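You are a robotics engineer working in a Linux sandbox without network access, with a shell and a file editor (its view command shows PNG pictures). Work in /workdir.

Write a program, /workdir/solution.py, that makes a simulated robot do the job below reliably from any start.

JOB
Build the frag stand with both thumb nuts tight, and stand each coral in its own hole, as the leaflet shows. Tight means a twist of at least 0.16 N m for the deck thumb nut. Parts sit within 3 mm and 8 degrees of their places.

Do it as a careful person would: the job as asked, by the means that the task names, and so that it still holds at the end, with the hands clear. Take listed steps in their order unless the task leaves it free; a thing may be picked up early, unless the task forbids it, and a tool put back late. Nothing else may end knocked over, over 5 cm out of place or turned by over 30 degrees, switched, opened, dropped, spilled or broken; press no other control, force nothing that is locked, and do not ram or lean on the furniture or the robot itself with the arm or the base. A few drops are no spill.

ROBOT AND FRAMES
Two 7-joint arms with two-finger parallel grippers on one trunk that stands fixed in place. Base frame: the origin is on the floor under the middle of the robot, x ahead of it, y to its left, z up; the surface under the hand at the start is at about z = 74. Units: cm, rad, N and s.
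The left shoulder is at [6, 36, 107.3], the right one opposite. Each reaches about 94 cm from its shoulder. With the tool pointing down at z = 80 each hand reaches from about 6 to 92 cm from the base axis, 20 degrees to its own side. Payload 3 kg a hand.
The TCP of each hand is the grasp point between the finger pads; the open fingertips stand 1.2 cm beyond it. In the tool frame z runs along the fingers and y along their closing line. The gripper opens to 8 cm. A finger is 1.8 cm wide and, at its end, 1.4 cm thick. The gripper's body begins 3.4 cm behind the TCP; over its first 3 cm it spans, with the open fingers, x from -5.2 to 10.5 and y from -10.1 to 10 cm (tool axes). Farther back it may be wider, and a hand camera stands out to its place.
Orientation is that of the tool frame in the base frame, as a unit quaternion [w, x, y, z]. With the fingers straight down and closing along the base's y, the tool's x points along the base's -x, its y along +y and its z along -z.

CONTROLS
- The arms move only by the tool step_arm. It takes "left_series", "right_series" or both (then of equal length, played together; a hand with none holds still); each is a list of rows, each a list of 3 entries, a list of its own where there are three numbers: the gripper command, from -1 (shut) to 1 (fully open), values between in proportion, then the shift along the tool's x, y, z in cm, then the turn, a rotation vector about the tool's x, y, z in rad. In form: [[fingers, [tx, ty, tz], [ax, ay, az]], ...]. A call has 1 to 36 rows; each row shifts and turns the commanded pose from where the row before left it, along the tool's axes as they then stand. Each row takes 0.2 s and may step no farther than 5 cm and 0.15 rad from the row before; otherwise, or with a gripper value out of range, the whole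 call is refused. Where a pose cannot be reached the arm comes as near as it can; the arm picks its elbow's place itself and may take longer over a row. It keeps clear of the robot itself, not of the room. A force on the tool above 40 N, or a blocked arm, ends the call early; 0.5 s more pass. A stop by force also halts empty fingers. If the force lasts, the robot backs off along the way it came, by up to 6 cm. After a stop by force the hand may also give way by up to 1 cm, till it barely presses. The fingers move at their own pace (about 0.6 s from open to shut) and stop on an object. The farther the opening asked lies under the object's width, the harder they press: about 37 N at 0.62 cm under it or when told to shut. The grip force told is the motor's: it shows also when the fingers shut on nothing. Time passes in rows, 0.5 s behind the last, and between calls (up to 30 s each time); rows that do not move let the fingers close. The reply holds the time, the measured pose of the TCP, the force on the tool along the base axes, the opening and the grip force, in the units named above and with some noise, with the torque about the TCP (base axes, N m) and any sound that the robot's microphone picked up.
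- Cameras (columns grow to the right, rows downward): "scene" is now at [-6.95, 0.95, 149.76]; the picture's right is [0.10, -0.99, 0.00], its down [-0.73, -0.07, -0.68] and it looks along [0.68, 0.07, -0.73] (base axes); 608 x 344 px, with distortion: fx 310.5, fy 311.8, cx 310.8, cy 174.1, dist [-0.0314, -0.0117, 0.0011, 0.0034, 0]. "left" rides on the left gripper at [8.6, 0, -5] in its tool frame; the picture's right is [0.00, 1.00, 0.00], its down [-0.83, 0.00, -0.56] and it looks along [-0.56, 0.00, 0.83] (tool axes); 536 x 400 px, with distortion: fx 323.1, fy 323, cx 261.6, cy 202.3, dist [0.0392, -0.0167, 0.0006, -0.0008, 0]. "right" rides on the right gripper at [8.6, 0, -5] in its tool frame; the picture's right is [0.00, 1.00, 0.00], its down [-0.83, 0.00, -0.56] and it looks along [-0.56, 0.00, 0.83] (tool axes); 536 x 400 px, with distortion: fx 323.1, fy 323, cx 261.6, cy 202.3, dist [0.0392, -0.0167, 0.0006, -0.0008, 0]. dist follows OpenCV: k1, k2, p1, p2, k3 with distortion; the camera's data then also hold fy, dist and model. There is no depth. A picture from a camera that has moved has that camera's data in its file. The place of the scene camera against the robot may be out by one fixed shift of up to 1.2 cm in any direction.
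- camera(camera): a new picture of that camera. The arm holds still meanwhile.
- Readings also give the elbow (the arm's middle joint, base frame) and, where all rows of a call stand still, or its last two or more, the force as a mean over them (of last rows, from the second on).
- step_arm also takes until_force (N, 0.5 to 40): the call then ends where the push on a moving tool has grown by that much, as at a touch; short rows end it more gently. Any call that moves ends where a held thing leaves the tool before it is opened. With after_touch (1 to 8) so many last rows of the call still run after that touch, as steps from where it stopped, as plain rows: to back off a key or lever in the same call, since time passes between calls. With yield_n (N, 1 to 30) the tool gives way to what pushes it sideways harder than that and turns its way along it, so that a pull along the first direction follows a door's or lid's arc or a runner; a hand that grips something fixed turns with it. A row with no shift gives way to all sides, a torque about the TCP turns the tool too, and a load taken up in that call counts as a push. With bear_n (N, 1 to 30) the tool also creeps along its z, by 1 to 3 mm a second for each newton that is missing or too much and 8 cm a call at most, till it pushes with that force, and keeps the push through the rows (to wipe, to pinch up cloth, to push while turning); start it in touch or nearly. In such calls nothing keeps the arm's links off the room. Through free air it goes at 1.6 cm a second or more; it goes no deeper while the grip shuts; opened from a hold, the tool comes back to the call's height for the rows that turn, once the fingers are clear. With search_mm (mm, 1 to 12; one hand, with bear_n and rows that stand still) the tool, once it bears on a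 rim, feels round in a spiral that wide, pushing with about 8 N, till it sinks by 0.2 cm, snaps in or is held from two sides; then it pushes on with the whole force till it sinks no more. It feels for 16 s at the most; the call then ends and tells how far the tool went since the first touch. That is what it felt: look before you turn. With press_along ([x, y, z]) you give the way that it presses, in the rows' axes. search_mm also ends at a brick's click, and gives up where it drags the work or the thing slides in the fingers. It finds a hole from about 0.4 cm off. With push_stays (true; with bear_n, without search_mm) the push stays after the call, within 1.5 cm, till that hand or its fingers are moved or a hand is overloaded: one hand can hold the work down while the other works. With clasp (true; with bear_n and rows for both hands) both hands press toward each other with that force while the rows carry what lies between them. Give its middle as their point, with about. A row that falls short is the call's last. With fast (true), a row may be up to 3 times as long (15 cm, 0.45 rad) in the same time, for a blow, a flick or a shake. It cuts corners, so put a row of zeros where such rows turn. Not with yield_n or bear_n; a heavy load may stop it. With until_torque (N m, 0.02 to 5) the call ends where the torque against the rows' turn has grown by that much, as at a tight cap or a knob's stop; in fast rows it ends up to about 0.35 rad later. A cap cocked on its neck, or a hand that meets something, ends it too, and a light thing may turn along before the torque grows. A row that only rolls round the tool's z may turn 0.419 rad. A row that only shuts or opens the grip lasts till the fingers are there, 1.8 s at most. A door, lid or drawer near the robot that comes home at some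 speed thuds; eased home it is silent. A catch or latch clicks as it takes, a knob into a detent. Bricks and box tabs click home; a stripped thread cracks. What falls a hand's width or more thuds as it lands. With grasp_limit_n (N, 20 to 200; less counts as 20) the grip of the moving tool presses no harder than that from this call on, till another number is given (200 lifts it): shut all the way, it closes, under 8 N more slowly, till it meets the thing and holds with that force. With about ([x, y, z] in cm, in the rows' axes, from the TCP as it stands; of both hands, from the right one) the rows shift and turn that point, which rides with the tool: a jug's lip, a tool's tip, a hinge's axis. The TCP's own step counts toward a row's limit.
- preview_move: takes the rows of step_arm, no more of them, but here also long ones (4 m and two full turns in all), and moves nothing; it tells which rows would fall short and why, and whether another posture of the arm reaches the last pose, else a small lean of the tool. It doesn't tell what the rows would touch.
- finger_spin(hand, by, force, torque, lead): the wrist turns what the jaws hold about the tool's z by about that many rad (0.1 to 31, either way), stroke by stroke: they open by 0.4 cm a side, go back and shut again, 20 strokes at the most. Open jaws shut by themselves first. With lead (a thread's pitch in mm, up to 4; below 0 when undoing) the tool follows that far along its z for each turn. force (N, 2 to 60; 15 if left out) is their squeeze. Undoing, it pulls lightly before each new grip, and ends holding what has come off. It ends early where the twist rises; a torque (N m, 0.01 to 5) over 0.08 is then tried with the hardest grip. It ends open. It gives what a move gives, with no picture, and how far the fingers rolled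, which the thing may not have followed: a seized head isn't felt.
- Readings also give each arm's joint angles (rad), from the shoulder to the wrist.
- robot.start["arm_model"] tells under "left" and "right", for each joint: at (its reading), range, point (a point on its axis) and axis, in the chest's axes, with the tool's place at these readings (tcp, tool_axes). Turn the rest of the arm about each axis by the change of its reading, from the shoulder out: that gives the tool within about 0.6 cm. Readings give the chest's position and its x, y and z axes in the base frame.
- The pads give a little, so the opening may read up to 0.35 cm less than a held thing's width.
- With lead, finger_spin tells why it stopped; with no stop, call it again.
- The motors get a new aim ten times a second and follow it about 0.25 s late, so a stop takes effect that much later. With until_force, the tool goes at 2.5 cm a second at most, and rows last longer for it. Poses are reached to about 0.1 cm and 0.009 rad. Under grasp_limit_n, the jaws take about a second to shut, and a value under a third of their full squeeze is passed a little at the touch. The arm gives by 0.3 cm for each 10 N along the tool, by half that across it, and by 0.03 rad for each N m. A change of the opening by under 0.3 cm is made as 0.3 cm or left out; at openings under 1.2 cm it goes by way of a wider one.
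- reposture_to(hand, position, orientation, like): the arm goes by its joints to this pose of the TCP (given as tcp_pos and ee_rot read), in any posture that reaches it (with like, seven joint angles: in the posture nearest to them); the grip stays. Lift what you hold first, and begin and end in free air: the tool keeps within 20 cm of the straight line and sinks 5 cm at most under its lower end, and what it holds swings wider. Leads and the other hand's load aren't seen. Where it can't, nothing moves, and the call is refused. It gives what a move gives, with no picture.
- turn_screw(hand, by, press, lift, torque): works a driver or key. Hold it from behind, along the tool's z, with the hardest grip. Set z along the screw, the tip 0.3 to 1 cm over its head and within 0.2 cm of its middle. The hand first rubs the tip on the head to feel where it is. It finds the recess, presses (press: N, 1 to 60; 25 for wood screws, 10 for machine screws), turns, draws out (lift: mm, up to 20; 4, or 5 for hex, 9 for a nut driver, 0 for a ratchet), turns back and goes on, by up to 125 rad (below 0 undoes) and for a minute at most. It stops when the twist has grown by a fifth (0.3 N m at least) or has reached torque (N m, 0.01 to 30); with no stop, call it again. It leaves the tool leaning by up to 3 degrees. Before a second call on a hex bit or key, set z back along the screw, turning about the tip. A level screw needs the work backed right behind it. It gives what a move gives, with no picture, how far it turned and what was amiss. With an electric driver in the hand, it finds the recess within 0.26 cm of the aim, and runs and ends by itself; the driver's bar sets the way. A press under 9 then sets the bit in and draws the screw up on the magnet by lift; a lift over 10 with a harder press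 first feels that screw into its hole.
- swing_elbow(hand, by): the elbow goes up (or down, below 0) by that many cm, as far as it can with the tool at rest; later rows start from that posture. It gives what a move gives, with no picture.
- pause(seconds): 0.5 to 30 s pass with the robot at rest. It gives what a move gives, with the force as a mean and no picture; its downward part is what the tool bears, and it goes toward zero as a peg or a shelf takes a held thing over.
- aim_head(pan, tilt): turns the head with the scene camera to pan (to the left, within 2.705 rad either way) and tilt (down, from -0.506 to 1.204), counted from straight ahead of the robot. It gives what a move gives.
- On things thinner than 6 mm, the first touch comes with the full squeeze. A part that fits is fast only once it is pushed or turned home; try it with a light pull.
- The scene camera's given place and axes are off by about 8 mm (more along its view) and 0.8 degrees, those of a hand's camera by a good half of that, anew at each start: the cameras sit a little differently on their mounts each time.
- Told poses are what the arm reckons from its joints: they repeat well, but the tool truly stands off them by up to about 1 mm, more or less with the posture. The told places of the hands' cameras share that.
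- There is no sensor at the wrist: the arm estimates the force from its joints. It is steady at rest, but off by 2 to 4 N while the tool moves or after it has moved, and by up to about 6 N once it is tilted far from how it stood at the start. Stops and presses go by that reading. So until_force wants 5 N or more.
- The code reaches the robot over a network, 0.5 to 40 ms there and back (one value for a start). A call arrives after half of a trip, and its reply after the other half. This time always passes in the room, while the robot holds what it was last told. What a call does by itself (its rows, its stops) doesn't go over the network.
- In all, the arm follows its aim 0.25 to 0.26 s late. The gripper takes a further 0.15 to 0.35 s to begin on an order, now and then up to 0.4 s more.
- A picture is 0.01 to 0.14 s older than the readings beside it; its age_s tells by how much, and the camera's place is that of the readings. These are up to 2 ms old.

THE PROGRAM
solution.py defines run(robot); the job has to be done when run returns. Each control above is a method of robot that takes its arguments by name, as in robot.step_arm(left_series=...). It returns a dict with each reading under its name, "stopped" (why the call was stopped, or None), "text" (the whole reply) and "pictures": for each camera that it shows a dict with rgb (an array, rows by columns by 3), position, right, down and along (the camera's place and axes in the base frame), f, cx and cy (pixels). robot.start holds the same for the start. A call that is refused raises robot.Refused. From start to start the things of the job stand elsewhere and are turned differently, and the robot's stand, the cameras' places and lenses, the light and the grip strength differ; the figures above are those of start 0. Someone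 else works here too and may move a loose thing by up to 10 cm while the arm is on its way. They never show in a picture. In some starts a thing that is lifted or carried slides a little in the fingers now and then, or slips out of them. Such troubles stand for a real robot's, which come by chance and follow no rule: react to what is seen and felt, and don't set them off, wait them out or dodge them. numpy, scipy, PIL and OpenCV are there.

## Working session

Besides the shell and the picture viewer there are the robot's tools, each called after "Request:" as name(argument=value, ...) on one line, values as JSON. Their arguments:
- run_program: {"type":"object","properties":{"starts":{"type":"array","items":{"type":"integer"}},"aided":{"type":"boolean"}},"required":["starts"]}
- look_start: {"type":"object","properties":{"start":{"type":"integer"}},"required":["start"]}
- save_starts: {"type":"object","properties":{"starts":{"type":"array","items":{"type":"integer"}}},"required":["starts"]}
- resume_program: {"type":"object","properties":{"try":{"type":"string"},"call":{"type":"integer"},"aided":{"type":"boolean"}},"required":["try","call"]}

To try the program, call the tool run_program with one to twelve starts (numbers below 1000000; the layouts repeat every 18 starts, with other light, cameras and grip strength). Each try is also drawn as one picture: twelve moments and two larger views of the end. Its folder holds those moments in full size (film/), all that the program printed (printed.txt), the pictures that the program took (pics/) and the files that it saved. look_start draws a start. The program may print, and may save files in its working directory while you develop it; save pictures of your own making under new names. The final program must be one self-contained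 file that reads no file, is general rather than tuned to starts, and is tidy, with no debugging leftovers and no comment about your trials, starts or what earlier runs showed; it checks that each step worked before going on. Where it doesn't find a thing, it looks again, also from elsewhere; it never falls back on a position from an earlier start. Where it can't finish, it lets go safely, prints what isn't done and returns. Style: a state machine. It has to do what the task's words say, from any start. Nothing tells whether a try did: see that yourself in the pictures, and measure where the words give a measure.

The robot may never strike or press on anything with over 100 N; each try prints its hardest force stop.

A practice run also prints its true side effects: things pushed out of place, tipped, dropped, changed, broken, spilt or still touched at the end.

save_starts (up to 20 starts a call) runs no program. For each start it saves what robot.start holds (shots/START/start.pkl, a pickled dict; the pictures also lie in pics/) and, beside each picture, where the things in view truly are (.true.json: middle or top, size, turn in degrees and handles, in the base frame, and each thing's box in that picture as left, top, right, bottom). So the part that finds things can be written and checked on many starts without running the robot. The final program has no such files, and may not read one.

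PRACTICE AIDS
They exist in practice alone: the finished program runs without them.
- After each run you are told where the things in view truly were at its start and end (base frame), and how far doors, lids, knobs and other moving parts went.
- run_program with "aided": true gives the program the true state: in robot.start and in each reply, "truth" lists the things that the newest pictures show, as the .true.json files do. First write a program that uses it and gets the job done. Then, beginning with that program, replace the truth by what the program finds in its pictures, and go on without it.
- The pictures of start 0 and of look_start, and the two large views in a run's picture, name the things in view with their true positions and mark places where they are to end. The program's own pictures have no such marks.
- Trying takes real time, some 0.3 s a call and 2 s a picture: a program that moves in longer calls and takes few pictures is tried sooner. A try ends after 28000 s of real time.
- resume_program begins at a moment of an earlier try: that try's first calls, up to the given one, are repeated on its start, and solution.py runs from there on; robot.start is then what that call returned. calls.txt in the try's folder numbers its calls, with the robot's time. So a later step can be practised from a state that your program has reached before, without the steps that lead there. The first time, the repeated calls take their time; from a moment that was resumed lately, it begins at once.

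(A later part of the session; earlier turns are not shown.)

```bash
cd /workdir && cat dev/p3_plates.py && cat dev/p5_arm.py
```

```text
# ---------------------------------------------------------------- fitting outlines
# An outline is given as marks: rows of a point on an edge and the edge's direction there.

def edge_map(view):
    """Each pixel's edge as a vector at twice the angle of its normal, of length 1 on a clear edge."""
    if "edges" not in view.maps:
        image = cv2.GaussianBlur(np.sqrt(view.rgb + 0.03), (0, 0), 1.0)
        dx, dy = (cv2.Sobel(image, -1, *order) / 8 for order in ((1, 0), (0, 1)))
        xx, yy, xy = ((a * b).sum(axis=2) for a, b in ((dx, dx), (dy, dy), (dx, dy)))
        peak = cv2.dilate(xx + yy, np.ones((5, 5), np.uint8)) + 1e-4
        view.maps["edges"] = np.dstack([xx - yy, 2 * xy]) * (view.free / peak)[..., None]
    return view.maps["edges"]


def circle_marks(middle, axis, radius, count=40):
    spokes = ring(count)[:, :2] @ np.array(across(axis))
    return np.c_[middle + radius * spokes, np.cross(axis, spokes)]


def shown_marks(view, marks, usable):
    return marks[view.sample(view.raw, marks[None, :, :3], usable)[1][0]]


def edge_vectors(view, marks):
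    """What the edge map should show at marks."""
    du, dv = unit(view.project(marks[:, :3] + 0.02 * marks[:, 3:]) - view.project(marks[:, :3])).T
    return np.c_[dv * dv - du * du, -2 * du * dv]


def fit_outline(views, thing, outline, freedoms, count=1500):
    """The placing whose outline lies best on the pictures' edges, and the share of it that does.

    Each freedom is a likely shift and turn; the search draws placings from them, ever more narrowly.
    """
    chance, best, share = np.random.default_rng(0), np.zeros((1, len(freedoms))), 0.0
    for spread, blur in ((1.0, 2.5), (0.4, 2.0), (0.25, 1.4), (0.15, 1.0), (0.1, 0.7), (0.05, 0.7), (0.02, 0.7)):
        draws = best[chance.integers(len(best), size=count)] + spread * chance.normal(size=(count, len(freedoms)))
        trials = np.r_[best, draws]
        centre, changes = thing.shifted(best[0] @ freedoms), (trials - best[0]) @ freedoms
        spins, met, total = turn(changes[:, 3:]).transpose(0, 2, 1), np.zeros(len(trials)), 1e-6
        for view in views:
            marks = outline(view, centre)
            if len(marks):
                weights = np.linalg.norm(marks[:, :3] - view.place, axis=1, keepdims=True) ** -2
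                moved = (marks[:, :3] - centre.middle) @ spins + centre.middle + changes[:, None, :3]
                values, seen = view.sample(cv2.GaussianBlur(edge_map(view), (0, 0), blur), moved)
                met += (values * seen[..., None]).reshape(len(trials), -1) @ (weights * edge_vectors(view, marks)).ravel()
                total += weights.sum() + 6 * weights.mean() / len(views)
        shares = met * math.hypot(1.0, blur) / total
        order = np.argsort(0.015 * (trials ** 2).sum(axis=1) - shares)
        best, share = trials[order[:25]], shares[order[0]]
    return thing.shifted(best[0] @ freedoms), share


# ---------------------------------------------------------------- the large things

def mounted_deck(base):
    return Plate(*base.at(0.0, STUDS[0][1])[:2], base.yaw, DECK_TOP)


def plate_marks(view, plate, half, bores, usable):
    """A plate's upper rim, the lower rim of the sides that show, and its bores."""
    marks = [circle_marks(plate.at(u, v), UP, radius) for u, v, radius in bores]
    for axis, sign in itertools.product((0, 1), (-1, 1)):
        outward, along = sign * plate.axes[:, axis], plate.axes[:, 1 - axis]
        steps = np.arange(0.2 - half[1 - axis], half[1 - axis], 0.4)
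        rim = plate.middle + half[axis] * outward + np.outer(steps, along)
        for drop in (0.0, THICK) if (view.place - rim[0]) @ outward > 0 else (0.0,):
            marks.append(np.c_[rim - UP * drop, np.tile(along, (len(rim), 1))])
    return shown_marks(view, np.concatenate(marks), usable)


def base_outline(view, base):
    return plate_marks(view, base, BASE_HALF, BASE_BORES, view.clear)


def deck_outline(view, deck):
    return plate_marks(view, deck, DECK_HALF, DECK_BORES, view.clear)


def rack_outline(view, rack):
    return plate_marks(view, rack, RACK_HALF, RACK_BORES, view.clear)


def stand_outline(view, base):
    """The base together with the deck on it."""
    deck = mounted_deck(base)
    beside = view.clear & ~view.cover([deck.box(DECK_HALF, DECK_TOP - THICK, DECK_TOP)], 2)
    return np.r_[plate_marks(view, base, BASE_HALF, BASE_BORES, beside), deck_outline(view, deck)]


def fit_plate(views, plate, outline, shift=0.25, angle=0.012, pivot=None):
    """Fit a plate that is likely to be off by a shift, and by an angle round a pivot."""
    lever = np.zeros(3) if pivot is None else plate.middle - pivot
    freedoms = np.r_[np.eye(6)[:2] * shift, [[*np.cross(UP * angle, lever), *UP * angle]]]
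    return fit_outline(views, plate, outline, freedoms, int(100 + 900 * shift / math.sqrt(len(views))))


def track_plate(view, plate, outline, pivot):
    """Where a close picture shows a plate: about where it was, unless it clearly has been pushed."""
    near, share = fit_plate([view], plate, outline, pivot=pivot)
    far, better = fit_plate([view], fit_plate([view], plate, outline, 1.0, 0.05, pivot)[0], outline, pivot=pivot)
    pushed = better > share + 0.1 and np.linalg.norm(far.local(pivot) - plate.local(pivot)) < 2.2
    return (far, better) if pushed else (near, share)


def rectangle(half, middle=0.0):
    """The pattern of a rectangle that stands out from what is round it."""
    def pattern(u, v):
        outside = np.maximum(abs(u) - half[0], abs(v - middle) - half[1])
        return (outside < 0) - 0.7 * ((outside > 0.4) & (outside < 2.0))
    return pattern


def find_base(views, known):
    """The dark base, where it was or else known by its row of holes or the deck on it; or None."""
    def fit(base, outline):
        showing = nearest_views(views, base.middle, 8)
        return fit_plate(showing, fit_plate(showing, base, outline, 0.8, 0.03)[0], outline)

    mounted = bool(known and known.mounted)
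    fits = [fit(known.base, stand_outline if mounted else base_outline)] if known else []
    if fits and fits[0][1] > 0.5:
        return fits[0][0]
    dark, spots, white = [], [], []
    for view in views:
        blue = cv2.GaussianBlur(view.rgb[..., 2] / TABLE_COLOUR[2], (0, 0), 0.8)
        around = cv2.morphologyEx(blue, cv2.MORPH_CLOSE, np.ones((23, 23), np.uint8))
        dark.append(np.clip((0.8 - blue) * 4, 0, 1))
        spots.append(np.clip(3 * (0.9 - blue / (around + 0.01)), 0, 1) * (around < 1.0))
        white.append(np.clip((view.rgb.min(axis=2) / TABLE_COLOUR[0] - 1.1) * 4, 0, 1))

    def holes(u, v):
        gap = np.min([np.hypot(u - hole[0], v - hole[1]) for hole in BASE_HOLES], axis=0)
        return (gap < 0.55) - 0.3 * ((gap > 0.9) & (gap < 1.35))

    plate = (top_down(views, dark, BASE_TOP), rectangle(BASE_HALF))
    guesses = ((base_outline, (top_down(views, spots, BASE_TOP), holes)),
               (stand_outline, (top_down(views, white, DECK_TOP), rectangle(DECK_HALF, STUDS[0][1]))))
    for outline, layer in guesses[mounted:]:
        _, x, y, yaw = best_match([plate, layer], np.radians(np.arange(-180, 180, 3)), 19, (40, 88))
        fits.append(fit(Plate(x, y, yaw, BASE_TOP), outline))
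    base, share = max(fits, key=lambda found: found[1])
    return base if share > 0.25 else None


def find_deck(views, base):
    """The deck: on its spacers, on its rest or wherever it has come to lie; or None."""
    if fit_plate(nearest_views(views, base.middle, 8), mounted_deck(base), deck_outline, 0.08, 0.004)[1] > 0.35:
        return mounted_deck(base)
    fits = []
    for top in (DECK_REST_TOP, TABLE + THICK, BASE_TOP + THICK, 79.5):
        holes = merge_holes([hole for view in views for hole in find_holes(view, top)])
        deck, met = match_holes(holes, DECK_HOLES + DECK_EYES, 4.6, top)
        if met >= 5:
            fits.append(fit_plate(views, deck, deck_outline))
    return max(fits, key=lambda fit: fit[1])[0] if fits else None


def find_leaflet(views, solids):
    """The middle of the leaflet's front edge, turned so that `across` points up the board, or None."""
    papers = []
    for view in views:
        rgb = cv2.GaussianBlur(view.rgb, (0, 0), 0.8)
        blueness = (rgb[..., 2] - rgb[..., 0]) / (rgb[..., 2] + rgb[..., 0] + 0.05)
        papers.append(np.clip((0.06 - blueness) / 0.04, -1, 1) * (view.raw.max(axis=2) < 245) * ~view.cover(solids, 2))

    def pattern(u, v):
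        width = abs(u) < LEAFLET_HALF
        beside = (abs(u) > LEAFLET_HALF + 0.5) & (abs(u) < LEAFLET_HALF + 6)
        return (width & (v > 0) & (v < 4)) * 1.0 - (width & (v < 0) & (v > -3)) - 2.0 * (beside & (abs(v - 1) < 3))

    layers = [(top_down(views, papers, TABLE), pattern)]
    score, x, y, yaw = best_match(layers, np.radians(np.arange(-126, -53)), 29, (60, 106))
    return Plate(x, y, yaw, LEAFLET_TOP) if score > 0.25 else None


@dataclass
class Scenery:
    """The large things on the table."""
    base: Plate
    deck: Plate
    racks: list
    leaflet: Plate = None
    rest: Plate = None

    @property
    def mounted(self):
        return self.deck is not None and self.deck.top == DECK_TOP

    def slabs(self):
        """Each plate with its half sizes and the height of its underside, legs included."""
        slabs = [(self.base, BASE_HALF, TABLE), *((rack, RACK_HALF, TABLE) for rack in self.racks)]
        if self.deck:
            slabs.append((self.deck, DECK_HALF, self.deck.top - THICK))
        if self.rest:
            slabs.append((self.rest, REST_HALF, TABLE))
        return slabs

    def holes(self):
        """The mouths of all holes that take a coral."""
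        plates = [(self.base, BASE_HOLES), *((rack, RACK_HOLES) for rack in self.racks)]
        return [plate.at(u, v) for plate, holes in plates + [(self.deck, DECK_HOLES)] * self.mounted for u, v in holes]

    def solids(self):
        solids = [plate.box(half, under, plate.top) for plate, half, under in self.slabs()]
        if self.leaflet:
            section = ((0.0, TABLE), (LEAFLET_DEPTH, LEAFLET_TOP), (20.0, TABLE))
            solids.append(self.leaflet.points([(u, v, z) for u in (-LEAFLET_HALF, LEAFLET_HALF) for v, z in section]))
        return solids

    def level_at(self, point):
        """Height of the surface on which a thing seen at a point rests."""
        return max([TABLE] + [plate.top for plate, half, _ in self.slabs()
                              if point[2] > plate.top and (abs(plate.local(point)[:2]) < half).all()])

    def open_ground(self, points):
        """Which points are neither on the leaflet nor behind it."""
        if not self.leaflet:
            return np.ones(points.shape[:-1], bool)
        local = self.leaflet.local(points)
        return (local[..., 1] < 0.5) | (abs(local[..., 0]) > LEAFLET_HALF)

    def leaflet_gaps(self, points):
        if not self.leaflet:
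            return np.full(points.shape[:-1], np.inf)
        u, v, z = np.moveaxis(self.leaflet.local(points), -1, 0)
        front = ((z - TABLE) * LEAFLET_DEPTH - v * (LEAFLET_TOP - TABLE)) / math.hypot(LEAFLET_DEPTH, LEAFLET_TOP - TABLE)
        return solid_gaps([np.maximum.reduce([front, z - LEAFLET_TOP, v - 20.0]), abs(u) - LEAFLET_HALF])

    def gaps(self, points):
        """Distance of points from the table, the leaflet and the plates without their legs."""
        plates = [box_gaps(plate.local(points), [((-half[0], -half[1], plate.top - 0.6), (*half, plate.top))])
                  for plate, half, _ in self.slabs()]
        return np.minimum.reduce([points[..., 2] - TABLE, self.leaflet_gaps(points), *plates])

    def hides(self, points, eye):
        """Which points lie under or behind a plate, as seen from a place."""
        hidden = np.zeros(points.shape[:-1], bool)
        for plate, half, _ in self.slabs():
            (u, v, z), (eye_u, eye_v, eye_z) = np.moveaxis(plate.local(points), -1, 0), plate.local(eye)
            for level in (plate.top, plate.top - 0.6):
                t = (level - z) / (eye_z - z)
                hidden |= (z < level - 0.1) & (abs(u + t * (eye_u - u)) < half[0] + 0.1) & (abs(v + t * (eye_v - v)) < half[1] + 0.1)
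        return hidden

    def screens(self, points, rays):
        """Which rays end on a large thing, and which do so before they reach their points."""
        def on_level(z):
            return points + rays * ((z - points[:, 2:]) / np.minimum(rays[:, 2:], -1e-3))

        over, hidden = ~self.open_ground(on_level(TABLE) + [0.8, 0.0, 0.0]), np.zeros(len(points), bool)
        for plate, half, _ in self.slabs():
            for z in (plate.top, plate.top - 0.8, plate.top - 1.6):
                inside = (abs(plate.local(on_level(z))[:, :2]) < np.add(half, 0.25)).all(axis=1)
                over |= inside
                hidden |= inside & (points[:, 2] < z)
        return over, hidden


def find_scenery(views, known=None):
    """The large things, or None. Unless they are known from earlier, the cameras are calibrated too."""
    deck, racks = find_white_plates(views, calibrate=not known)
    rest = known.rest if known else deck and replace(deck, top=deck.top - THICK)
    for rack in known.racks if known else ():
        rack, share = fit_plate(nearest_views(views, rack.middle, 6), rack, rack_outline, 0.5, 0.03)
        if share > 0.3 and len(racks) < 2 and all(np.linalg.norm(rack.middle - other.middle) > 11 for other in racks):
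            racks.append(rack)
    base = find_base(views, known)
    if base and known:
        deck = mounted_deck(base) if known.mounted else find_deck(views, base)
    if not base or not deck:
        return None
    scenery = Scenery(base, deck, racks, None, rest)
    scenery.leaflet = find_leaflet(views, scenery.solids()) or known and known.leaflet
    return scenery


# ---------------------------------------------------------------- the arms

MOST_ROWS = 36


class Trouble(Exception):
    """A step did not go as it should."""


@dataclass
class Pose:
    """Place and axes of a tool."""
    place: np.ndarray
    axes: np.ndarray

    def moved(self, shift):
        return Pose(self.place + shift, self.axes)

    def raised(self, height):
        return self.moved(UP * height)

    def backed(self, distance):
        return self.moved(-distance * self.axes[:, 2])

    def carry(self, local):
        """Base-frame places of points in the tool frame."""
        return local @ self.axes.T + self.place

    def local(self, points):
        return (points - self.place) @ self.axes

    def lean_and_yaw(self):
        """The axes as a lean (a level rotation vector) after a yaw with the fingers down."""
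        along = self.axes[:, 2]
        lean = unit(np.cross(-UP, along)) * math.acos(np.clip(-along[2], -1, 1))
        side = turn(-lean) @ self.axes[:, 1]
        return lean, math.atan2(-side[0], side[1])


def pose_at(x, y, z, yaw=0.0, pitch=0.0):
    return Pose(np.array([x, y, z], float), pointing_down(yaw, pitch))


class Chain:
    """An arm's kinematics."""

    def __init__(self, start, hand):
        model, chest = start["arm_model"][hand], np.array(start["chest axes"], float)
        self.side = 1 if hand == "left" else -1
        self.at = np.array(model["at"])
        self.low, self.high = np.array(model["range"]).T
        self.points = np.array(model["point"]) @ chest + start["chest position"]
        self.axes = np.array(model["axis"]) @ chest
        self.tcp = np.array(model["tcp"]) @ chest + start["chest position"]
        self.tool = Rotation.from_matrix((np.array(model["tool_axes"]) @ chest).T).as_matrix()

    def bearing(self, place):
        return math.atan2(place[1] - self.points[0, 1], place[0] - self.points[0, 0])

    def yaw_of(self, pose, roll=None):
        """A pose's yaw, counted round the way on which the last joint is nearest to `roll`."""
        roll = (self.low[6] + self.high[6]) / 2 if roll is None else roll
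        near = self.bearing(pose.place) + self.side * roll
        return near + wrap(pose.lean_and_yaw()[1] - near)

    def roll_of(self, pose):
        """About the last joint's angle at a pose."""
        return self.side * (self.yaw_of(pose) - self.bearing(pose.place))

    def roll_left(self, roll):
        """How far the last joint can still turn a nut down."""
        return roll - self.low[6] if self.side > 0 else self.high[6] - roll

    def forward(self, angles):
        count = len(angles)
        spin, shift = np.tile(np.eye(3), (count, 1, 1)), np.zeros((count, 3))
        points, axes = np.empty((count, 7, 3)), np.empty((count, 7, 3))
        for i in range(7):
            points[:, i], axes[:, i] = spin @ self.points[i] + shift, spin @ self.axes[i]
            spin = spin @ turn((angles[:, i] - self.at[i])[:, None] * self.axes[i])
            shift = points[:, i] - spin @ self.points[i]
        return spin @ self.tcp + shift, spin @ self.tool, points, axes

    def solve(self, poses):
        """For each pose: whether it is well in reach, and the places of the wrist and the elbow."""
        places, goals = np.array([p.place for p in poses]), np.array([p.axes for p in poses])
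        angles = np.array([[-self.side * self.bearing(p.place), 0.5, 0.0, 1.7, 0.0, 1.0, self.roll_of(p)]
                           for p in poses])
        low, high = self.low + [0.12, 0.12, 0.12, 0.58, 0.12, 0.12, 0.3], self.high - [*[0.12] * 6, 0.3]
        for _ in range(16):
            tcp, tool, points, axes = self.forward(angles)
            error = np.c_[(places - tcp) / 30, turn_vector(goals @ tool.transpose(0, 2, 1))]
            jacobian = np.concatenate([np.cross(axes, tcp[:, None] - points) / 30, axes], axis=2)
            gram = jacobian.transpose(0, 2, 1) @ jacobian + 1e-3 * np.eye(6)
            step = (jacobian @ np.linalg.solve(gram, error[..., None]))[..., 0]
            angles = np.clip(angles + np.clip(step, -0.4, 0.4), low, high)
        return np.linalg.norm(error, axis=1) < 0.004, points[:, 5], points[:, 3]

    def legs(self, stops, roll, step, angle):
        """The poses along each leg of a way, turning as the last joint allows; it begins at `roll`."""
        legs, yaw0 = [], self.yaw_of(stops[0], roll)
        for start, end in zip(stops, stops[1:]):
            lean0, lean1, yaw1 = start.lean_and_yaw()[0], end.lean_and_yaw()[0], self.yaw_of(end)
            if abs(wrap(yaw1 - yaw0)) + abs(self.bearing(end.place) - self.bearing(start.place)) < 0.25:
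                yaw1 = yaw0 + wrap(yaw1 - yaw0)
            count = max(1, math.ceil(np.linalg.norm(end.place - start.place) / step),
                        math.ceil((np.linalg.norm(lean1 - lean0) + abs(yaw1 - yaw0)) / angle))
            legs.append([Pose(start.place + t * (end.place - start.place),
                              turn(lean0 + t * (lean1 - lean0)) @ pointing_down(yaw0 + t * (yaw1 - yaw0)))
                         for t in np.arange(1, count + 1) / count])
            yaw0 = yaw1
        return legs


class Arm:
    """One arm: its readings, the pose that it was told, and its moves."""

    def __init__(self, robot, hand):
        self.robot, self.hand = robot, hand
        self.chain = Chain(robot.start, hand)
        self.mount = np.zeros(6)
        self.gain = np.full(3, 1 / 255, np.float32)
        self.read(robot.start)
        self.aim, self.opening = self.pose, self.width
        self.parked = False

    def read(self, reply):
        w, x, y, z = reply[self.hand + "_ee_rot"]
        self.pose = Pose(np.array(reply[self.hand + "_tcp_pos"], float), Rotation.from_quat([x, y, z, w]).as_matrix())
        self.width = reply[self.hand + "_width"]
        self.twist = reply[self.hand + "_ft_torque"][2]
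        self.joints = reply[self.hand + "_joint angles"]
        self.roll = self.joints[6]
        self.stopped = reply["stopped"] or ""

    def settle(self, reply, exact=True):
        """Take a move's reply, and keep track of the pose that the arm now aims at."""
        self.read(reply)
        slip = turn_vector(self.pose.axes @ self.aim.axes.T)
        drift = self.pose.place - self.aim.place
        if self.stopped or not exact or np.linalg.norm(drift) > 0.3 or np.linalg.norm(slip) > 0.03:
            self.aim = self.pose
        else:
            self.aim = Pose(self.aim.place + 0.25 * drift, turn(0.25 * slip) @ self.aim.axes)

    def series(self, poses):
        """The rows that lead from the aim through poses, under their name."""
        fingers = float(np.clip(self.opening / 4 - 1, -1, 1))
        return {self.hand + "_series": [[fingers, a.local(b.place).tolist(), turn_vector(a.axes.T @ b.axes).tolist()]
                                        for a, b in zip([self.aim, *poses], poses)]}

    def route(self, waypoints, step=4.5):
        """One pose for each row of a move through waypoints, with a rest at each corner."""
        legs = self.chain.legs([self.aim, *waypoints], self.roll, step, 0.145)
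        return [pose for leg in legs for pose in leg + leg[-1:]][:-1]

    def play(self, poses, exact=True, **options):
        reply = self.robot.step_arm(**self.series(poses), **options)
        self.aim = poses[-1]
        self.settle(reply, exact)

    def can_follow(self, waypoints):
        """Whether the arm, in its present posture, would get through waypoints."""
        poses = self.route(waypoints)
        poses = poses[::-math.ceil(len(poses) / MOST_ROWS)][::-1]
        return "every row is in reach" in self.robot.preview_move(**self.series(poses))["text"]

    def untwist(self):
        """In free air, bring the upper arm back to its plain posture."""
        if abs(self.joints[2]) > 0.3:
            x, y, z, w = Rotation.from_matrix(self.aim.axes).as_quat().tolist()
            plain = [-self.chain.side * self.chain.bearing(self.aim.place), -0.6, 0.0, 2.7, 0.0, 1.0, self.chain.roll_of(self.aim)]
            self.settle(self.robot.reposture_to(hand=self.hand, position=self.aim.place.tolist(),
                                                orientation=[w, x, y, z], like=plain), exact=False)

    def move(self, *waypoints, step=4.5, opening=None):
        """Go through waypoints in free air."""
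        self.opening = self.opening if opening is None else opening
        poses = self.route(waypoints, step)
        for first in range(0, len(poses), MOST_ROWS):
            batch = poses[first:first + MOST_ROWS]
            self.play(batch)
            if self.stopped or np.linalg.norm(self.pose.place - batch[-1].place) > 0.8:
                raise Trouble(f"the {self.hand} arm did not get there: {self.stopped or 'out of reach'}")

    def trim(self, pose, within=0.08):
        """Work off what a move has left of its sideways error."""
        for _ in range(3):
            miss, slip = pose.place - self.pose.place, turn_vector(pose.axes @ self.pose.axes.T)
            if np.linalg.norm(miss[:2]) < within and abs(miss[2]) < 2 * within and np.linalg.norm(slip) < within / 8:
                return
            self.play([Pose(self.aim.place + 0.8 * miss, turn(0.7 * slip) @ self.aim.axes)])

    def feel(self, pose, force, step):
        """Go slowly towards a pose until the tool meets a force; tells whether it got there."""
        poses = self.route([pose], step)
        for first in range(0, len(poses), MOST_ROWS):
            self.play(poses[first:first + MOST_ROWS], until_force=force)
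            if self.stopped:
                return False
        return True

    def lower(self, depth, expected):
        """Go down by up to a depth until the tool bears; an unexpected stop has to come twice."""
        bottom = self.aim.raised(-depth)
        for _ in range(4):
            before = self.pose.place[2]
            if self.feel(bottom, 5.0, 0.22) or expected() or before - self.pose.place[2] < 0.15:
                return

    def rise(self, height):
        """Go straight up, gently at first."""
        top = self.aim.raised(height)
        if not self.feel(self.aim.raised(2.5), 12.0, 0.5):
            raise Trouble(f"the {self.hand} hand did not come up freely: {self.stopped}")
        self.move(top, step=2.5)

    def screw(self, angle, lead):
        """Roll round the tool's z, following a lead per rad; tells whether the roll was free."""
        count = math.ceil(abs(angle) / 0.41)
        poses = [Pose(self.aim.carry(UP * lead * a), self.aim.axes @ turn(UP * a)) for a in np.linspace(0, angle, count + 1)[1:]]
        if poses:
            self.play(poses, **({"until_torque": 0.25} if lead else {}))
        return not self.stopped

    def bear(self, force, **options):
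        """Press straight down."""
        self.play([self.aim] * 4, exact=False, bear_n=force, press_along=(-self.pose.axes[2]).tolist(), **options)

    def grip(self, opening):
        self.opening = opening
        self.play([self.aim])

    def look(self, solids):
        """A picture from this hand; `solids` are the things known to hide the table."""
        picture = self.robot.camera(camera=self.hand)["pictures"][self.hand]
        view = View(picture, self.hand, self.mount, self.pose.place, self.pose.axes, self.width)
        if not self.mount.any():
            view.correct(margin=18)
        view.balance(solids, self.gain)
        self.gain = view.gain
        return view


def move_together(arms, waypoints):
    """Move both arms at once, each through its own waypoints."""
    routes = [arm.route(way) for arm, way in zip(arms, waypoints)]
    length = max(map(len, routes))
    routes = [route + route[-1:] * (length - len(route)) for route in routes]
    for first in range(0, length, MOST_ROWS):
        batches = [route[first:first + MOST_ROWS] for route in routes]
        reply = arms[0].robot.step_arm(**arms[0].series(batches[0]), **arms[1].series(batches[1]))
        for arm, batch in zip(arms, batches):
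            arm.aim = batch[-1]
            arm.settle(reply)
        if reply["stopped"]:
            raise Trouble(f"the arms were stopped: {reply['stopped']}")
```

```bash
cd /workdir && sed -n 1,270p dev/p6_plan.py
```

```text
# ---------------------------------------------------------------- room to move

# Palm, its upper half, the plug on its back, the camera with its bracket, and the wrist.
HAND_BOXES = [((-2.05, -10.2, -6.7), (2.05, 10.2, -3.4)), ((-3.2, -10.4, -11.5), (3.2, 10.4, -6.7)),
              ((-5.2, -1.9, -9.0), (-2.0, 1.9, -4.4)), ((7.0, -1.5, -6.6), (10.5, 1.5, -4.8)),
              ((2.0, -2.4, -10.0), (11.2, 2.4, -6.6)), ((-4.6, -4.6, -22.0), (4.6, 4.6, -11.5))]
ARM_RADIUS = 7.5


def edge_points(corners, pitch):
    """Points along the closed line through some corners."""
    return np.concatenate([np.linspace(a, b, int(np.linalg.norm(b - a) / pitch) + 2)
                           for a, b in zip(corners, np.roll(corners, -1, axis=0))])


def hand_points(pose, opening, load=()):
    """Points along the edges of a hand and of the boxes of its load."""
    loops = ((0, 1, 3, 2), (4, 5, 7, 6), (0, 4), (1, 5), (2, 6), (3, 7))
    return pose.carry(np.concatenate([edge_points(box_corners(*box)[list(loop)], 0.9)
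                                      for box in finger_boxes(opening) + HAND_BOXES + list(load) for loop in loops]))


class Room:
    """What a hand has to keep clear of; the plate that holds `site` may be come close to."""

    def __init__(self, scenery, bodies, site, extra):
        self.scenery, self.slabs = scenery, []
        points = [body.skin() for body in bodies] + list(extra)
        points += [scenery.base.points([(u, v, z) for z in np.arange(STUD_TOP, BASE_TOP, -0.7)]) + spoke
                   for u, v in STUDS for spoke in ring(4) * STUD_RADIUS
                   if site is None or np.linalg.norm((scenery.base.at(u, v) - site)[:2]) > 1.0]
        for plate, half, under in scenery.slabs():
            holds = site is not None and abs(site[2] - plate.top) < 1.8 and (abs(plate.local(site)[:2]) < half).all()
            top = plate.top - 1.2 * holds
            self.slabs.append((plate, [((-half[0], -half[1], min(under, top)), (*half, top))]))
            points.append(edge_points(plate.box(half, under, top)[[1, 3, 7, 5]], 0.6))
        if scenery.leaflet:
            points.append(edge_points(scenery.solids()[-1][[0, 1, 4, 3]], 1.0))
        self.points = np.concatenate(points).astype(np.float32)
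        self.tree = spatial.cKDTree(self.points)

    def distance(self, points):
        """Distance of points from the table, the plates and the leaflet."""
        gaps = np.minimum((points[..., 2] - TABLE - 0.15) * 3, self.scenery.leaflet_gaps(points) - 0.3)
        for plate, box in self.slabs:
            gaps = np.minimum(gaps, box_gaps(plate.local(points), box))
        return gaps

    def clearance(self, poses, opening, load=()):
        """For each pose the least gap between the room and the hand with the boxes of its load."""
        places = np.array([pose.place for pose in poses], np.float32)
        axes = np.array([pose.axes for pose in poses], np.float32)
        boxes = finger_boxes(opening) + HAND_BOXES + list(load)
        corners = np.concatenate([box_corners(*box) for box in boxes])
        gaps = self.distance(corners @ axes.transpose(0, 2, 1) + places[:, None]).min(axis=1)
        reach = 22.0 if load else 16.0
        near = self.points[((self.points > places.min(axis=0) - reach) & (self.points < places.max(axis=0) + reach)).all(axis=1)]
        return np.minimum(gaps, box_gaps((near - places[:, None]) @ axes, boxes).min(axis=1, initial=9.0))

    def reaches(self, arm, poses):
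        """Which poses an arm reaches with its links clear of the room."""
        reached, wrists, elbows = arm.chain.solve(poses)
        flanges = np.array([pose.carry(np.array([0.0, 0.0, -20.7])) for pose in poses])
        links = np.stack([flanges, wrists, (2 * wrists + elbows) / 3, (wrists + 2 * elbows) / 3], axis=1)
        gaps = np.minimum.reduce([self.distance(links), links[..., 2] - TABLE - 1, self.tree.query(links)[0]])
        return reached & (gaps.min(axis=1) > ARM_RADIUS)

    def way(self, arm, goal, opening, load=()):
        """Waypoints of a free move to a goal: straight if that is clear, else higher and nearer the robot."""
        start = arm.aim
        margin = min(1.8, self.clearance([start, goal], opening, load).min() - 0.2)
        straight = arm.chain.legs([start, goal], arm.roll, 1.5, 0.1)[0]
        if margin > 0.5 and self.clearance(straight, opening, load).min() > margin and self.reaches(arm, straight).all():
            return [goal]
        options = []
        for rise, limit in sorted(itertools.product((0, 3, 6, 10, 15, 22, 30), (99, 66, 54, 44)), key=lambda c: c[0] - c[1] / 4):
            z = min(start.place[2], goal.place[2]) + rise
            high = [pose.raised(max(0.0, z - pose.place[2])) for pose in (start, goal)]
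            near = [pose.moved([min(0.0, limit - pose.place[0]), 0.0, 0.0]) for pose in high]
            level = [high[0], *near, high[1]]
            poses = sum(arm.chain.legs(level, arm.roll, 1.5, 0.1), high[:1])
            gap = self.clearance(poses, opening, load).min()
            if gap > 0.6:
                options.append((max(0.0, 1.8 - gap) + 3 * (1 - self.reaches(arm, poses).mean()), level))
                if options[-1][0] == 0:
                    break
        if not options:
            raise Trouble(f"the {arm.hand} arm finds no free way")
        stops = [start, *min(options, key=lambda option: option[0])[1], goal]
        return [b for a, b in zip(stops, stops[1:]) if np.linalg.norm(b.place - a.place) + abs(b.axes - a.axes).sum() > 0.05] or [goal]


# ---------------------------------------------------------------- grips

def frame(axis, line):
    """Axes that begin with a given one and go on as nearly along a line as they can."""
    second = unit(line - axis * (line @ axis))
    return np.c_[axis, second, np.cross(axis, second)]


@dataclass(eq=False)
class Grip:
    """How a part sits in a hand: its foot and its axis in the tool frame."""
    foot: np.ndarray
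    axis: np.ndarray
    width: float
    cost: float = 0.0
    deep: bool = False

    @property
    def lean(self):
        """The axis's lean from -z towards x, in whole degrees."""
        return round(math.degrees(math.atan2(self.axis[0], -self.axis[2])))

    def body(self, part, pose):
        return Body(part.kind, part.colour, pose.carry(self.foot), pose.axes @ self.axis)

    def pose(self, body, closing):
        """The tool's pose for this grip on a body, with the fingers closing about along a line."""
        axes = frame(body.axis, closing) @ frame(self.axis, np.eye(3)[1]).T
        return Pose(body.foot - axes @ self.foot, axes)

    def as_seen(self, body, pose):
        return replace(self, foot=pose.local(body.foot), axis=body.axis @ pose.axes)

    def as_taken(self, body, pose):
        """This grip as it comes out when the fingers shut on a body and centre it."""
        seen = self.as_seen(body, pose)
        return replace(self, foot=seen.foot * [1, 0, 1], axis=unit(seen.axis * [1, 0, 1]))

    def boxes(self, part):
        """The held part's extent in the tool frame."""
        if part.kind == "deck":
            return [(self.foot - [*DECK_HALF, THICK], self.foot + [*DECK_HALF, 0.0])]
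        skin = Body(part.kind, part.colour, self.foot, self.axis).skin()
        return [(skin.min(axis=0), skin.max(axis=0))]


def grip_at(height, x, z, degrees, width, cost, deep=False):
    """The grip that has the point at a height on the part's axis at (x, z) in the tool frame."""
    axis = np.array([math.sin(math.radians(degrees)), 0.0, -math.cos(math.radians(degrees))])
    return Grip(np.array([x, 0.0, z]) - axis * height, axis, width, cost, deep)


def setting_grips(kind):
    """Grips from above that leave a part's lower end free; corals are taken by the disc of the plug."""
    if kind == "deck":
        return [grip_at(0.4, x, z, 0, 5.0, abs(x) / 4 + z - 0.3) for z in (0.3, 1.0) for x in (0, 2.3, -2.3, 4.6, -4.6)]
    grips = []
    for degrees in (0, 10, -10, 20, -20, 32, -32, 44, -44, 53):
        sin, cos, cost = abs(math.sin(math.radians(degrees))), math.cos(math.radians(degrees)), abs(degrees) / 30
        if kind == "spacer":
            grips.append(grip_at(3.0, 0.0, 0.1, degrees, 2.15, cost))
        elif kind == "nut":
            grips.append(grip_at(1.1, 0.0, 0.6 + 0.5 * sin, degrees, 2.4, cost))
        else:
            deep = abs(degrees) > 25
            z = 1.2 - ((0.7 if deep else 0.25) - 0.6 * sin) / cos
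            z = max(z, 0.9 if deep else 1.09) if kind == "branch" else z
            grips.append(grip_at(2.0, -0.3 * np.sign(degrees), z, degrees, 2.85, cost + deep, deep))
    return grips


def offering_grips(kind):
    """Grips on the lower end of a part that lies, which leave room for a setting grip."""
    grips = []
    for degrees, z in itertools.product((90, -90, 110, -110, 130, -130, 155, -155, 180), (0.3, 0.75)):
        spread = 0.9 * (abs(math.sin(math.radians(degrees))) + abs(math.cos(math.radians(degrees))))
        cost = abs(abs(degrees) - 110) / 100 + z
        if kind == "nut":
            grips.append(grip_at(1.1, 0.0, z + 0.1, degrees, 2.4, cost))
        else:
            limit, width = (1.8, 2.15) if kind == "spacer" else (1.4, 1.08)
            grips.append(grip_at(limit - spread + (z - 0.3) * abs(math.cos(math.radians(degrees))), 0.0, z, degrees, width, cost))
    return sorted(grips, key=lambda grip: grip.cost)


def shifting_grips(kind):
    """Grips on the thick of a part that lies, good only to lay it down elsewhere."""
    height, width = {"spacer": (2.0, 2.15), "nut": (1.1, 2.4)}.get(kind, (2.0, 2.85))
    return [grip_at(height, x, z, sign * degrees, width, abs(x) + z / 2 + abs(degrees - 90) / 100)
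            for z in (0.3, 0.8) for x in (0.0, 0.5, -0.5) for degrees in (90, 70, 110, 50, 130) for sign in (1, -1)]


@dataclass
class Stance:
    """A pose for a grip, the opening that there is room for, and how much speaks against them."""
    pose: Pose
    opening: float
    cost: float


HOVER, SLACK = 7.0, 1.6


def stances(arm, grip, body, room, slacks, closings=None, way_out=np.zeros(3)):
    """All ways in which an arm can come down to a grip on a body, and go up again."""
    if closings is None:
        closings = ring(36)[:, :2] @ frame(body.axis, UP if body.tilt > 0.3 else heading(0.0)).T[1:]
    poses = [pose for pose in (grip.pose(body, closing) for closing in closings) if pose.axes[2, 2] < -0.45]
    if poses:
        reached = room.reaches(arm, poses + [pose.raised(HOVER) for pose in poses]).reshape(2, -1).all(axis=0)
        poses = list(itertools.compress(poses, reached))
    shifts = [UP * z for z in (0.0, 1.0, 2.5, 5.0)] + [way_out * t + UP * 0.2 for t in (0.5, 1.0) if way_out.any()]
    found = {}
    for squeeze, slack in enumerate(slacks):
        tight = [k for k in range(len(poses)) if k not in found or found[k].cost > 0.4 * squeeze + 0.3]
        if not tight:
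            break
        gaps = room.clearance([poses[k].moved(shift) for k in tight for shift in shifts], grip.width + slack)
        for k, gap in zip(tight, gaps.reshape(len(tight), -1).min(axis=1)):
            cost = 0.4 * squeeze + 3 * max(0.0, 1.0 - gap) ** 2 + 0.6 * (1 + poses[k].axes[2, 2])
            if gap > 0.03 and (k not in found or cost < found[k].cost):
                found[k] = Stance(poses[k], grip.width + slack, cost)
    return list(found.values())


def meeting(giver, taker, part, offered, room):
    """Where one hand presents a part and how the other takes it: both poses and the taker's grip."""
    held = hand_points(Pose(np.zeros(3), np.eye(3)), offered.width + 1.0)
    body = Body(part.kind, part.colour, offered.foot, offered.axis)
    level = np.cross(offered.axis, [0.0, 1.0, 0.0])
    for grip in setting_grips(part.kind)[:5]:
        options = []
        for closing in (np.eye(3)[1], -np.eye(3)[1], level, -level):
            taken = grip.pose(body, closing)
            local = taken.local(held)
            fingers = finger_boxes(grip.width) + finger_boxes(grip.width + SLACK)
            if box_gaps(local, fingers).min() < 0.1 or box_gaps(local, HAND_BOXES).min() < 0.8:
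                continue
            half = math.acos(np.clip(taken.axes[2, 2], -1, 1)) / 2
            for x, y, z, swing, share, yaw in itertools.product(
                    (50, 42), (0, 12, -12), (92, 98), (0.0, 0.4, -0.4), (1.0, 0.7, 1.3), (-math.pi / 2, math.pi / 2)):
                axes = turn(UP * swing) @ turn([-giver.chain.side * half * share, 0.0, 0.0]) @ pointing_down(yaw)
                first = Pose(np.array([x, y, z], float), axes)
                second = Pose(first.carry(taken.place), axes @ taken.axes)
                if (first.axes[1, 2] - second.axes[1, 2]) * taker.chain.side > 1.6 * math.sin(half):
                    cost = abs(share - 1) + abs(swing) + abs(y) / 30 + z / 15 - x / 30 - 0.3 * second.axes[2, 0]
                    options.append((cost, first, second))
        options = sorted(options, key=lambda option: option[0])[:240]
        if options:
            _, firsts, seconds = zip(*options)
            backs = [pose.moved(-HOVER * pose.axes[:, 2]) for pose in seconds]
            good = room.reaches(giver, firsts) & room.reaches(taker, seconds) & room.reaches(taker, backs)
            for k in np.flatnonzero(good):
                if room.clearance([firsts[k], seconds[k]], 8.0).min() > 2.5:
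                    return firsts[k], seconds[k], grip
    return None


# ---------------------------------------------------------------- what goes where

@dataclass(frozen=True)
class Part:
    """A part of the kit, its place on the base, and its foot's height there and on first touch."""
    kind: str
    colour: str
    u: float
    v: float
    level: float
    entry: float

    def __str__(self):
        return f"{self.colour} {self.kind}" + " coral" * (self.kind in CORALS)


NUT_START, NUT_TIGHT = 82.35, DECK_TOP
PARTS = (
    *(Part("spacer", "black", u, v, BASE_TOP, STUD_TOP) for u, v in STUDS),
    Part("deck", "white", 0.0, STUDS[0][1], DECK_TOP - THICK, STUD_TOP),
```

```bash
cd /workdir && sed -n 271,530p dev/p6_plan.py
```

```text
    *(Part("nut", "blue", u, v, NUT_TIGHT, STUD_TOP) for u, v in STUDS),
    *(Part("branch", colour, u, STUDS[0][1], DECK_TOP - STEM, DECK_TOP)
      for colour, (u, _) in zip(("purple", "green", "pink", "blue", "yellow"), DECK_HOLES)),
    *(Part(kind, colour, u, v, BASE_TOP - STEM, BASE_TOP)
      for kind, colour, (u, v) in zip(("dome", "polyp") * 3, ("red", "green", "teal", "orange", "yellow", "purple"), BASE_HOLES)))
DECK = PARTS[2]
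AWKWARD, LYING = 5.0, 0.9


@dataclass(eq=False)
class Seat:
    """Where a part is to be set down: on a plate, or with no plate on the table at (u, v)."""
    plate: Plate
    u: float
    v: float
    level: float
    entry: float
    axis: tuple = (0.0, 0.0, 1.0)
    final: bool = False

    @property
    def depth(self):
        return self.entry - self.level

    def body(self, part):
        foot = self.plate.at(self.u, self.v, self.level) if self.plate else np.array([self.u, self.v, self.level])
        return Body(part.kind, part.colour, foot, np.array(self.axis))


@dataclass
class Errand:
    """A plan for moving one part."""
    part: Part
    body: Body
    arm: Arm
    grip: Grip
    pick: Stance
    seat: Seat
    cost: float
    meeting: tuple = None
    put: Stance = None
    views: list = field(default_factory=list)
    tries: int = 0


@dataclass
class World:
    """The large things, the loose parts' bodies, and the parts that are in place."""
    scenery: Scenery
    loose: dict
    done: set

    def home(self, part):
        level = NUT_START if part.kind == "nut" and part not in self.done else part.level
        return Seat(self.scenery.base, part.u, part.v, level, part.entry, final=True)

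    def body(self, part):
        if part in self.done:
            return self.home(part).body(part)
        if part is DECK:
            deck = self.scenery.deck
            return Body(part.kind, part.colour, deck.at(0.0, 0.0, deck.top - THICK), UP)
        return self.loose[part]

    def bodies(self, but=None):
        return [self.body(part) for part in (*self.loose, *self.done) if part is not DECK and part is not but]

    def knows(self, part):
        return part in self.done or part in self.loose or part is DECK and self.scenery.deck is not None

    def waiting(self):
        return [part for part in PARTS if part not in self.done]

    def single_out(self, views, part):
        """Mask in pictures the other things that have a part's colour."""
        for view in views:
            view.mask([body.skin() for body in self.bodies(part) if body.colour == part.colour])

    def room(self, but=None, site=None, extra=()):
        scenery = replace(self.scenery, deck=None, rest=None) if but is DECK else self.scenery
        return Room(scenery, self.bodies(but), site, extra)

    def with_part(self, part, body):
        """This world with a loose part elsewhere, or without it."""
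        loose = {other: known for other, known in {**self.loose, part: body}.items() if known}
        return World(self.scenery, loose, self.done)

    def before(self, part):
        """This world as it will be when a part's turn has come."""
        done = self.done | set(PARTS[:PARTS.index(part)])
        scenery = replace(self.scenery, deck=mounted_deck(self.scenery.base)) if DECK in done else self.scenery
        return World(scenery, {other: body for other, body in self.loose.items() if other not in done}, done)

    def way_out(self, body):
        """The level shift that frees a lying body from under the edge of a plate."""
        shift = np.zeros(3)
        for plate, half, _ in self.scenery.slabs() if body.tilt > 0 else ():
            skin, middle = plate.local(body.skin()), plate.local(body.middle)
            under = (abs(skin[:, :2]) < np.add(half, 0.1)).all(axis=1) & (skin[:, 2] < plate.top - 0.6)
            if under.any() and middle[2] < plate.top:
                k = np.argmax(abs(middle[:2]) - half)
                sign = np.sign(middle[k])
                shift += plate.axes[:, k] * sign * (half[k] + 0.3 - (skin[under, k] * sign).min())
        return shift

    def picks(self, arm, part, grip, body):
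        on_plate = body.tilt == 0 and body.foot[2] > TABLE + 0.3 and part is not DECK
        if on_plate and grip.deep:
            return []
        closings = self.scenery.deck.axes[:, 1] * [[1], [-1]] if part is DECK else None
        room = self.room(part, body.foot if on_plate else None)
        return stances(arm, grip, body, room, (SLACK, 0.9, 0.36), closings, self.way_out(body))

    def puts(self, arm, part, grip, seat):
        closings = seat.plate.axes[:, 1] * [[1], [-1]] if part is DECK else None
        body = seat.body(part)
        found = stances(arm, grip, body, self.room(part, body.foot), (0.9, 0.45), closings)
        if part.kind == "nut" and seat.final:
            return [put for put in found if grip.lean == 0 and arm.chain.roll_left(arm.chain.roll_of(put.pose)) > 3.0]
        return found

    def direct(self, arms, part, seat, grips=None, shunned=()):
        """The best way for one hand to take a part to a seat, or None."""
        best, body = None, self.body(part)
        for grip, arm in itertools.product(grips or setting_grips(part.kind), arms):
            cost = grip.cost + max(0.0, -arm.chain.side * body.foot[1]) / 40 + 0.2 * arm.parked
            cost += 1.5 * shunned.count((arm.hand, grip.lean))
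            if best and cost > best.cost - 0.1:
                continue
            picks = self.picks(arm, part, grip, body)
            for pick, put in itertools.product(picks, picks and self.puts(arm, part, grip, seat)):
                first, second = arm.chain.roll_of(pick.pose), arm.chain.roll_of(put.pose)
                total = cost + pick.cost + put.cost + 0.08 * (abs(first - arm.roll) + abs(second - first))
                if not best or total < best.cost:
                    best = Errand(part, body, arm, grip, pick, seat, total)
        return best

    def offers(self, arms, part, grips, shunned=()):
        """Ways to pick up a lying part by its lower end, the best first."""
        body, options = self.body(part), []
        ends = [body, body.placed(body.middle, -body.axis)] if part.kind == "spacer" else [body]
        for grip, arm, end in itertools.product(grips, arms, ends):
            cost = grip.cost + max(0.0, -arm.chain.side * body.foot[1]) / 40 + 1.5 * shunned.count((arm.hand, grip.lean))
            options += [Errand(part, end, arm, grip, pick, None, cost + pick.cost)
                        for pick in sorted(self.picks(arm, part, grip, end), key=lambda pick: pick.cost)[:1]]
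        return sorted(options, key=lambda option: option.cost)

    def by_both_hands(self, arms, part, shunned=()):
        """The best way to pick up a lying part and pass it on the right way up, or None."""
        for errand in self.offers(arms, part, offering_grips(part.kind), shunned)[:8]:
            taker = arms[1 - arms.index(errand.arm)]
            errand.meeting = meeting(errand.arm, taker, part, errand.grip, self.room(part))
            if errand.meeting:
                return errand
        return None

    def ranked(self, part, seats):
        """The free ones of some spare seats, the roomy and handy ones first."""
        others = np.array([body.middle[:2] for body in self.bodies(part)] + [[0.0, 0.0]])

        def crowding(seat):
            place = seat.body(part).middle
            gap = np.linalg.norm(others - place[:2], axis=1).min()
            handy = np.linalg.norm(place - self.home(part).body(part).foot) + 2 * abs(place[0] - 58)
            aside = abs(self.scenery.base.local(place)[0])
            return math.inf if gap < 4.5 else handy / 8 - 1.5 * min(gap, 10) - min(aside, 26) / 3

        return sorted((seat for seat in seats if crowding(seat) < math.inf), key=crowding)

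    def table_seats(self, part, axis):
        """Free places on the table, among the things that stand on it."""
        level = TABLE - (0.0 if part is DECK else Body(part.kind, part.colour, np.zeros(3), axis).skin()[:, 2].min())
        known = np.concatenate(self.scenery.solids() + [body.spine() for body in self.bodies(part)])
        hull, room = cv2.convexHull(known[:, :2].astype(np.float32)), self.room(part)
        return self.ranked(part, [
            Seat(None, x, y, level, level, tuple(axis)) for x in range(44, 80, 3) for y in range(-48, 49, 3)
            if cv2.pointPolygonTest(hull, (x, y), True) > 2 and room.distance(np.array([x, y, TABLE + 2.5])) > 4.5])

    def spare_seats(self, part):
        """Where a part can stand for a while: a coral in a rack, the deck on its rest."""
        racks, rest = self.scenery.racks, self.scenery.rest
        if part is DECK:
            return [Seat(rest, 0.0, 0.0, rest.top, rest.top)]
        holes = [Seat(rack, u, v, RACK_TOP - STEM, RACK_TOP) for rack in racks for u, v in RACK_HOLES]
        return self.ranked(part, holes * (part.kind in CORALS)) or self.table_seats(part, UP)

    def open_pose(self, arm, part, grip):
        """A pose from which a hand, leaning as it does, can take its load straight down to the table; or None."""
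        room, load = self.room(), grip.boxes(part)
        for seat in self.table_seats(part, UP)[:60]:
            for angle in np.arange(12) * math.tau / 12:
                pose = Pose(np.array([seat.u, seat.v, TABLE]), turn(UP * angle) @ arm.pose.axes)
                lowest = min(pose.carry(box_corners(*box))[:, 2].min() for box in load + finger_boxes(arm.width))
                poses = [pose.raised(TABLE - lowest + z) for z in (1.0, 3.0, 5.0, HOVER)]
                if room.clearance(poses, arm.width + 1.5, load).min() > 1.5 and room.reaches(arm, poses).all():
                    return poses[-1]
        return None

    def good_seats(self, arms, part):
        """Spare seats from which a part can later be put in its place."""
        for seat in self.spare_seats(part)[:10]:
            later = self.with_part(part, seat.body(part)).before(part) if part is not DECK else None
            errand = later and later.direct(arms, part, later.home(part))
            if part is DECK or errand and errand.cost < AWKWARD:
                yield seat

    def open_seats(self, arms, part, axis):
        """Places on the table where a lying part could be picked up by its lower end with ease."""
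        grips = [grip for grip in offering_grips(part.kind) if 0 < grip.lean < 150]
        for seat in self.table_seats(part, axis)[:30]:
            offers = self.with_part(part, seat.body(part)).offers(arms, part, grips)
            if offers and offers[0].cost < 2.0:
                yield seat

    def aside(self, arms, part, shunned=()):
        """A way to bring a part to where it stands upright and handy, or a step towards that, or None."""
        body = self.body(part)
        if body.tilt < LYING:
            errands = (self.direct(arms, part, seat, None, shunned) for seat in self.good_seats(arms, part))
            return next(filter(None, errands), None)
        errand = self.by_both_hands(arms, part, shunned)
        if errand and errand.cost < 2.5:
            return errand
        shifts = (self.direct(arms, part, seat, shifting_grips(part.kind), shunned)
                  for seat in itertools.islice(self.open_seats(arms, part, body.axis), 3))
        shift = next(filter(None, shifts), None)
        return shift if shift and (not errand or shift.cost < errand.cost - 1) else errand

    def next_errand(self, arms, shunned, settled):
        """First set up what lies or will be hard to get at; then take the next part to its place.

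        `settled` holds the parts that have been weighed up for that since they last moved.
        """
        waiting = self.waiting()
        for part in sorted((part for part in waiting if part in self.loose), key=lambda part: self.loose[part].tilt == 0):
            if part not in settled:
                later = self.before(part)
                errand = self.loose[part].tilt == 0 and later.direct(arms, part, later.home(part))
                effort = errand.pick.cost + errand.grip.cost if errand else math.inf
                other = effort > 2.0 and self.aside(arms, part, shunned[part])
                if other and other.cost < effort - 1:
                    return other
                settled.add(part)
        part = waiting[0]
        errand = self.direct(arms, part, self.home(part), None, shunned[part])
        if errand:
            return errand
        place = self.body(part).middle
        near = sorted((body.gap(place), PARTS.index(other)) for other, body in self.loose.items())
        errands = (self.aside(arms, PARTS[k], shunned[PARTS[k]]) for gap, k in near if gap < 16)
        return next(filter(None, errands), None)
```

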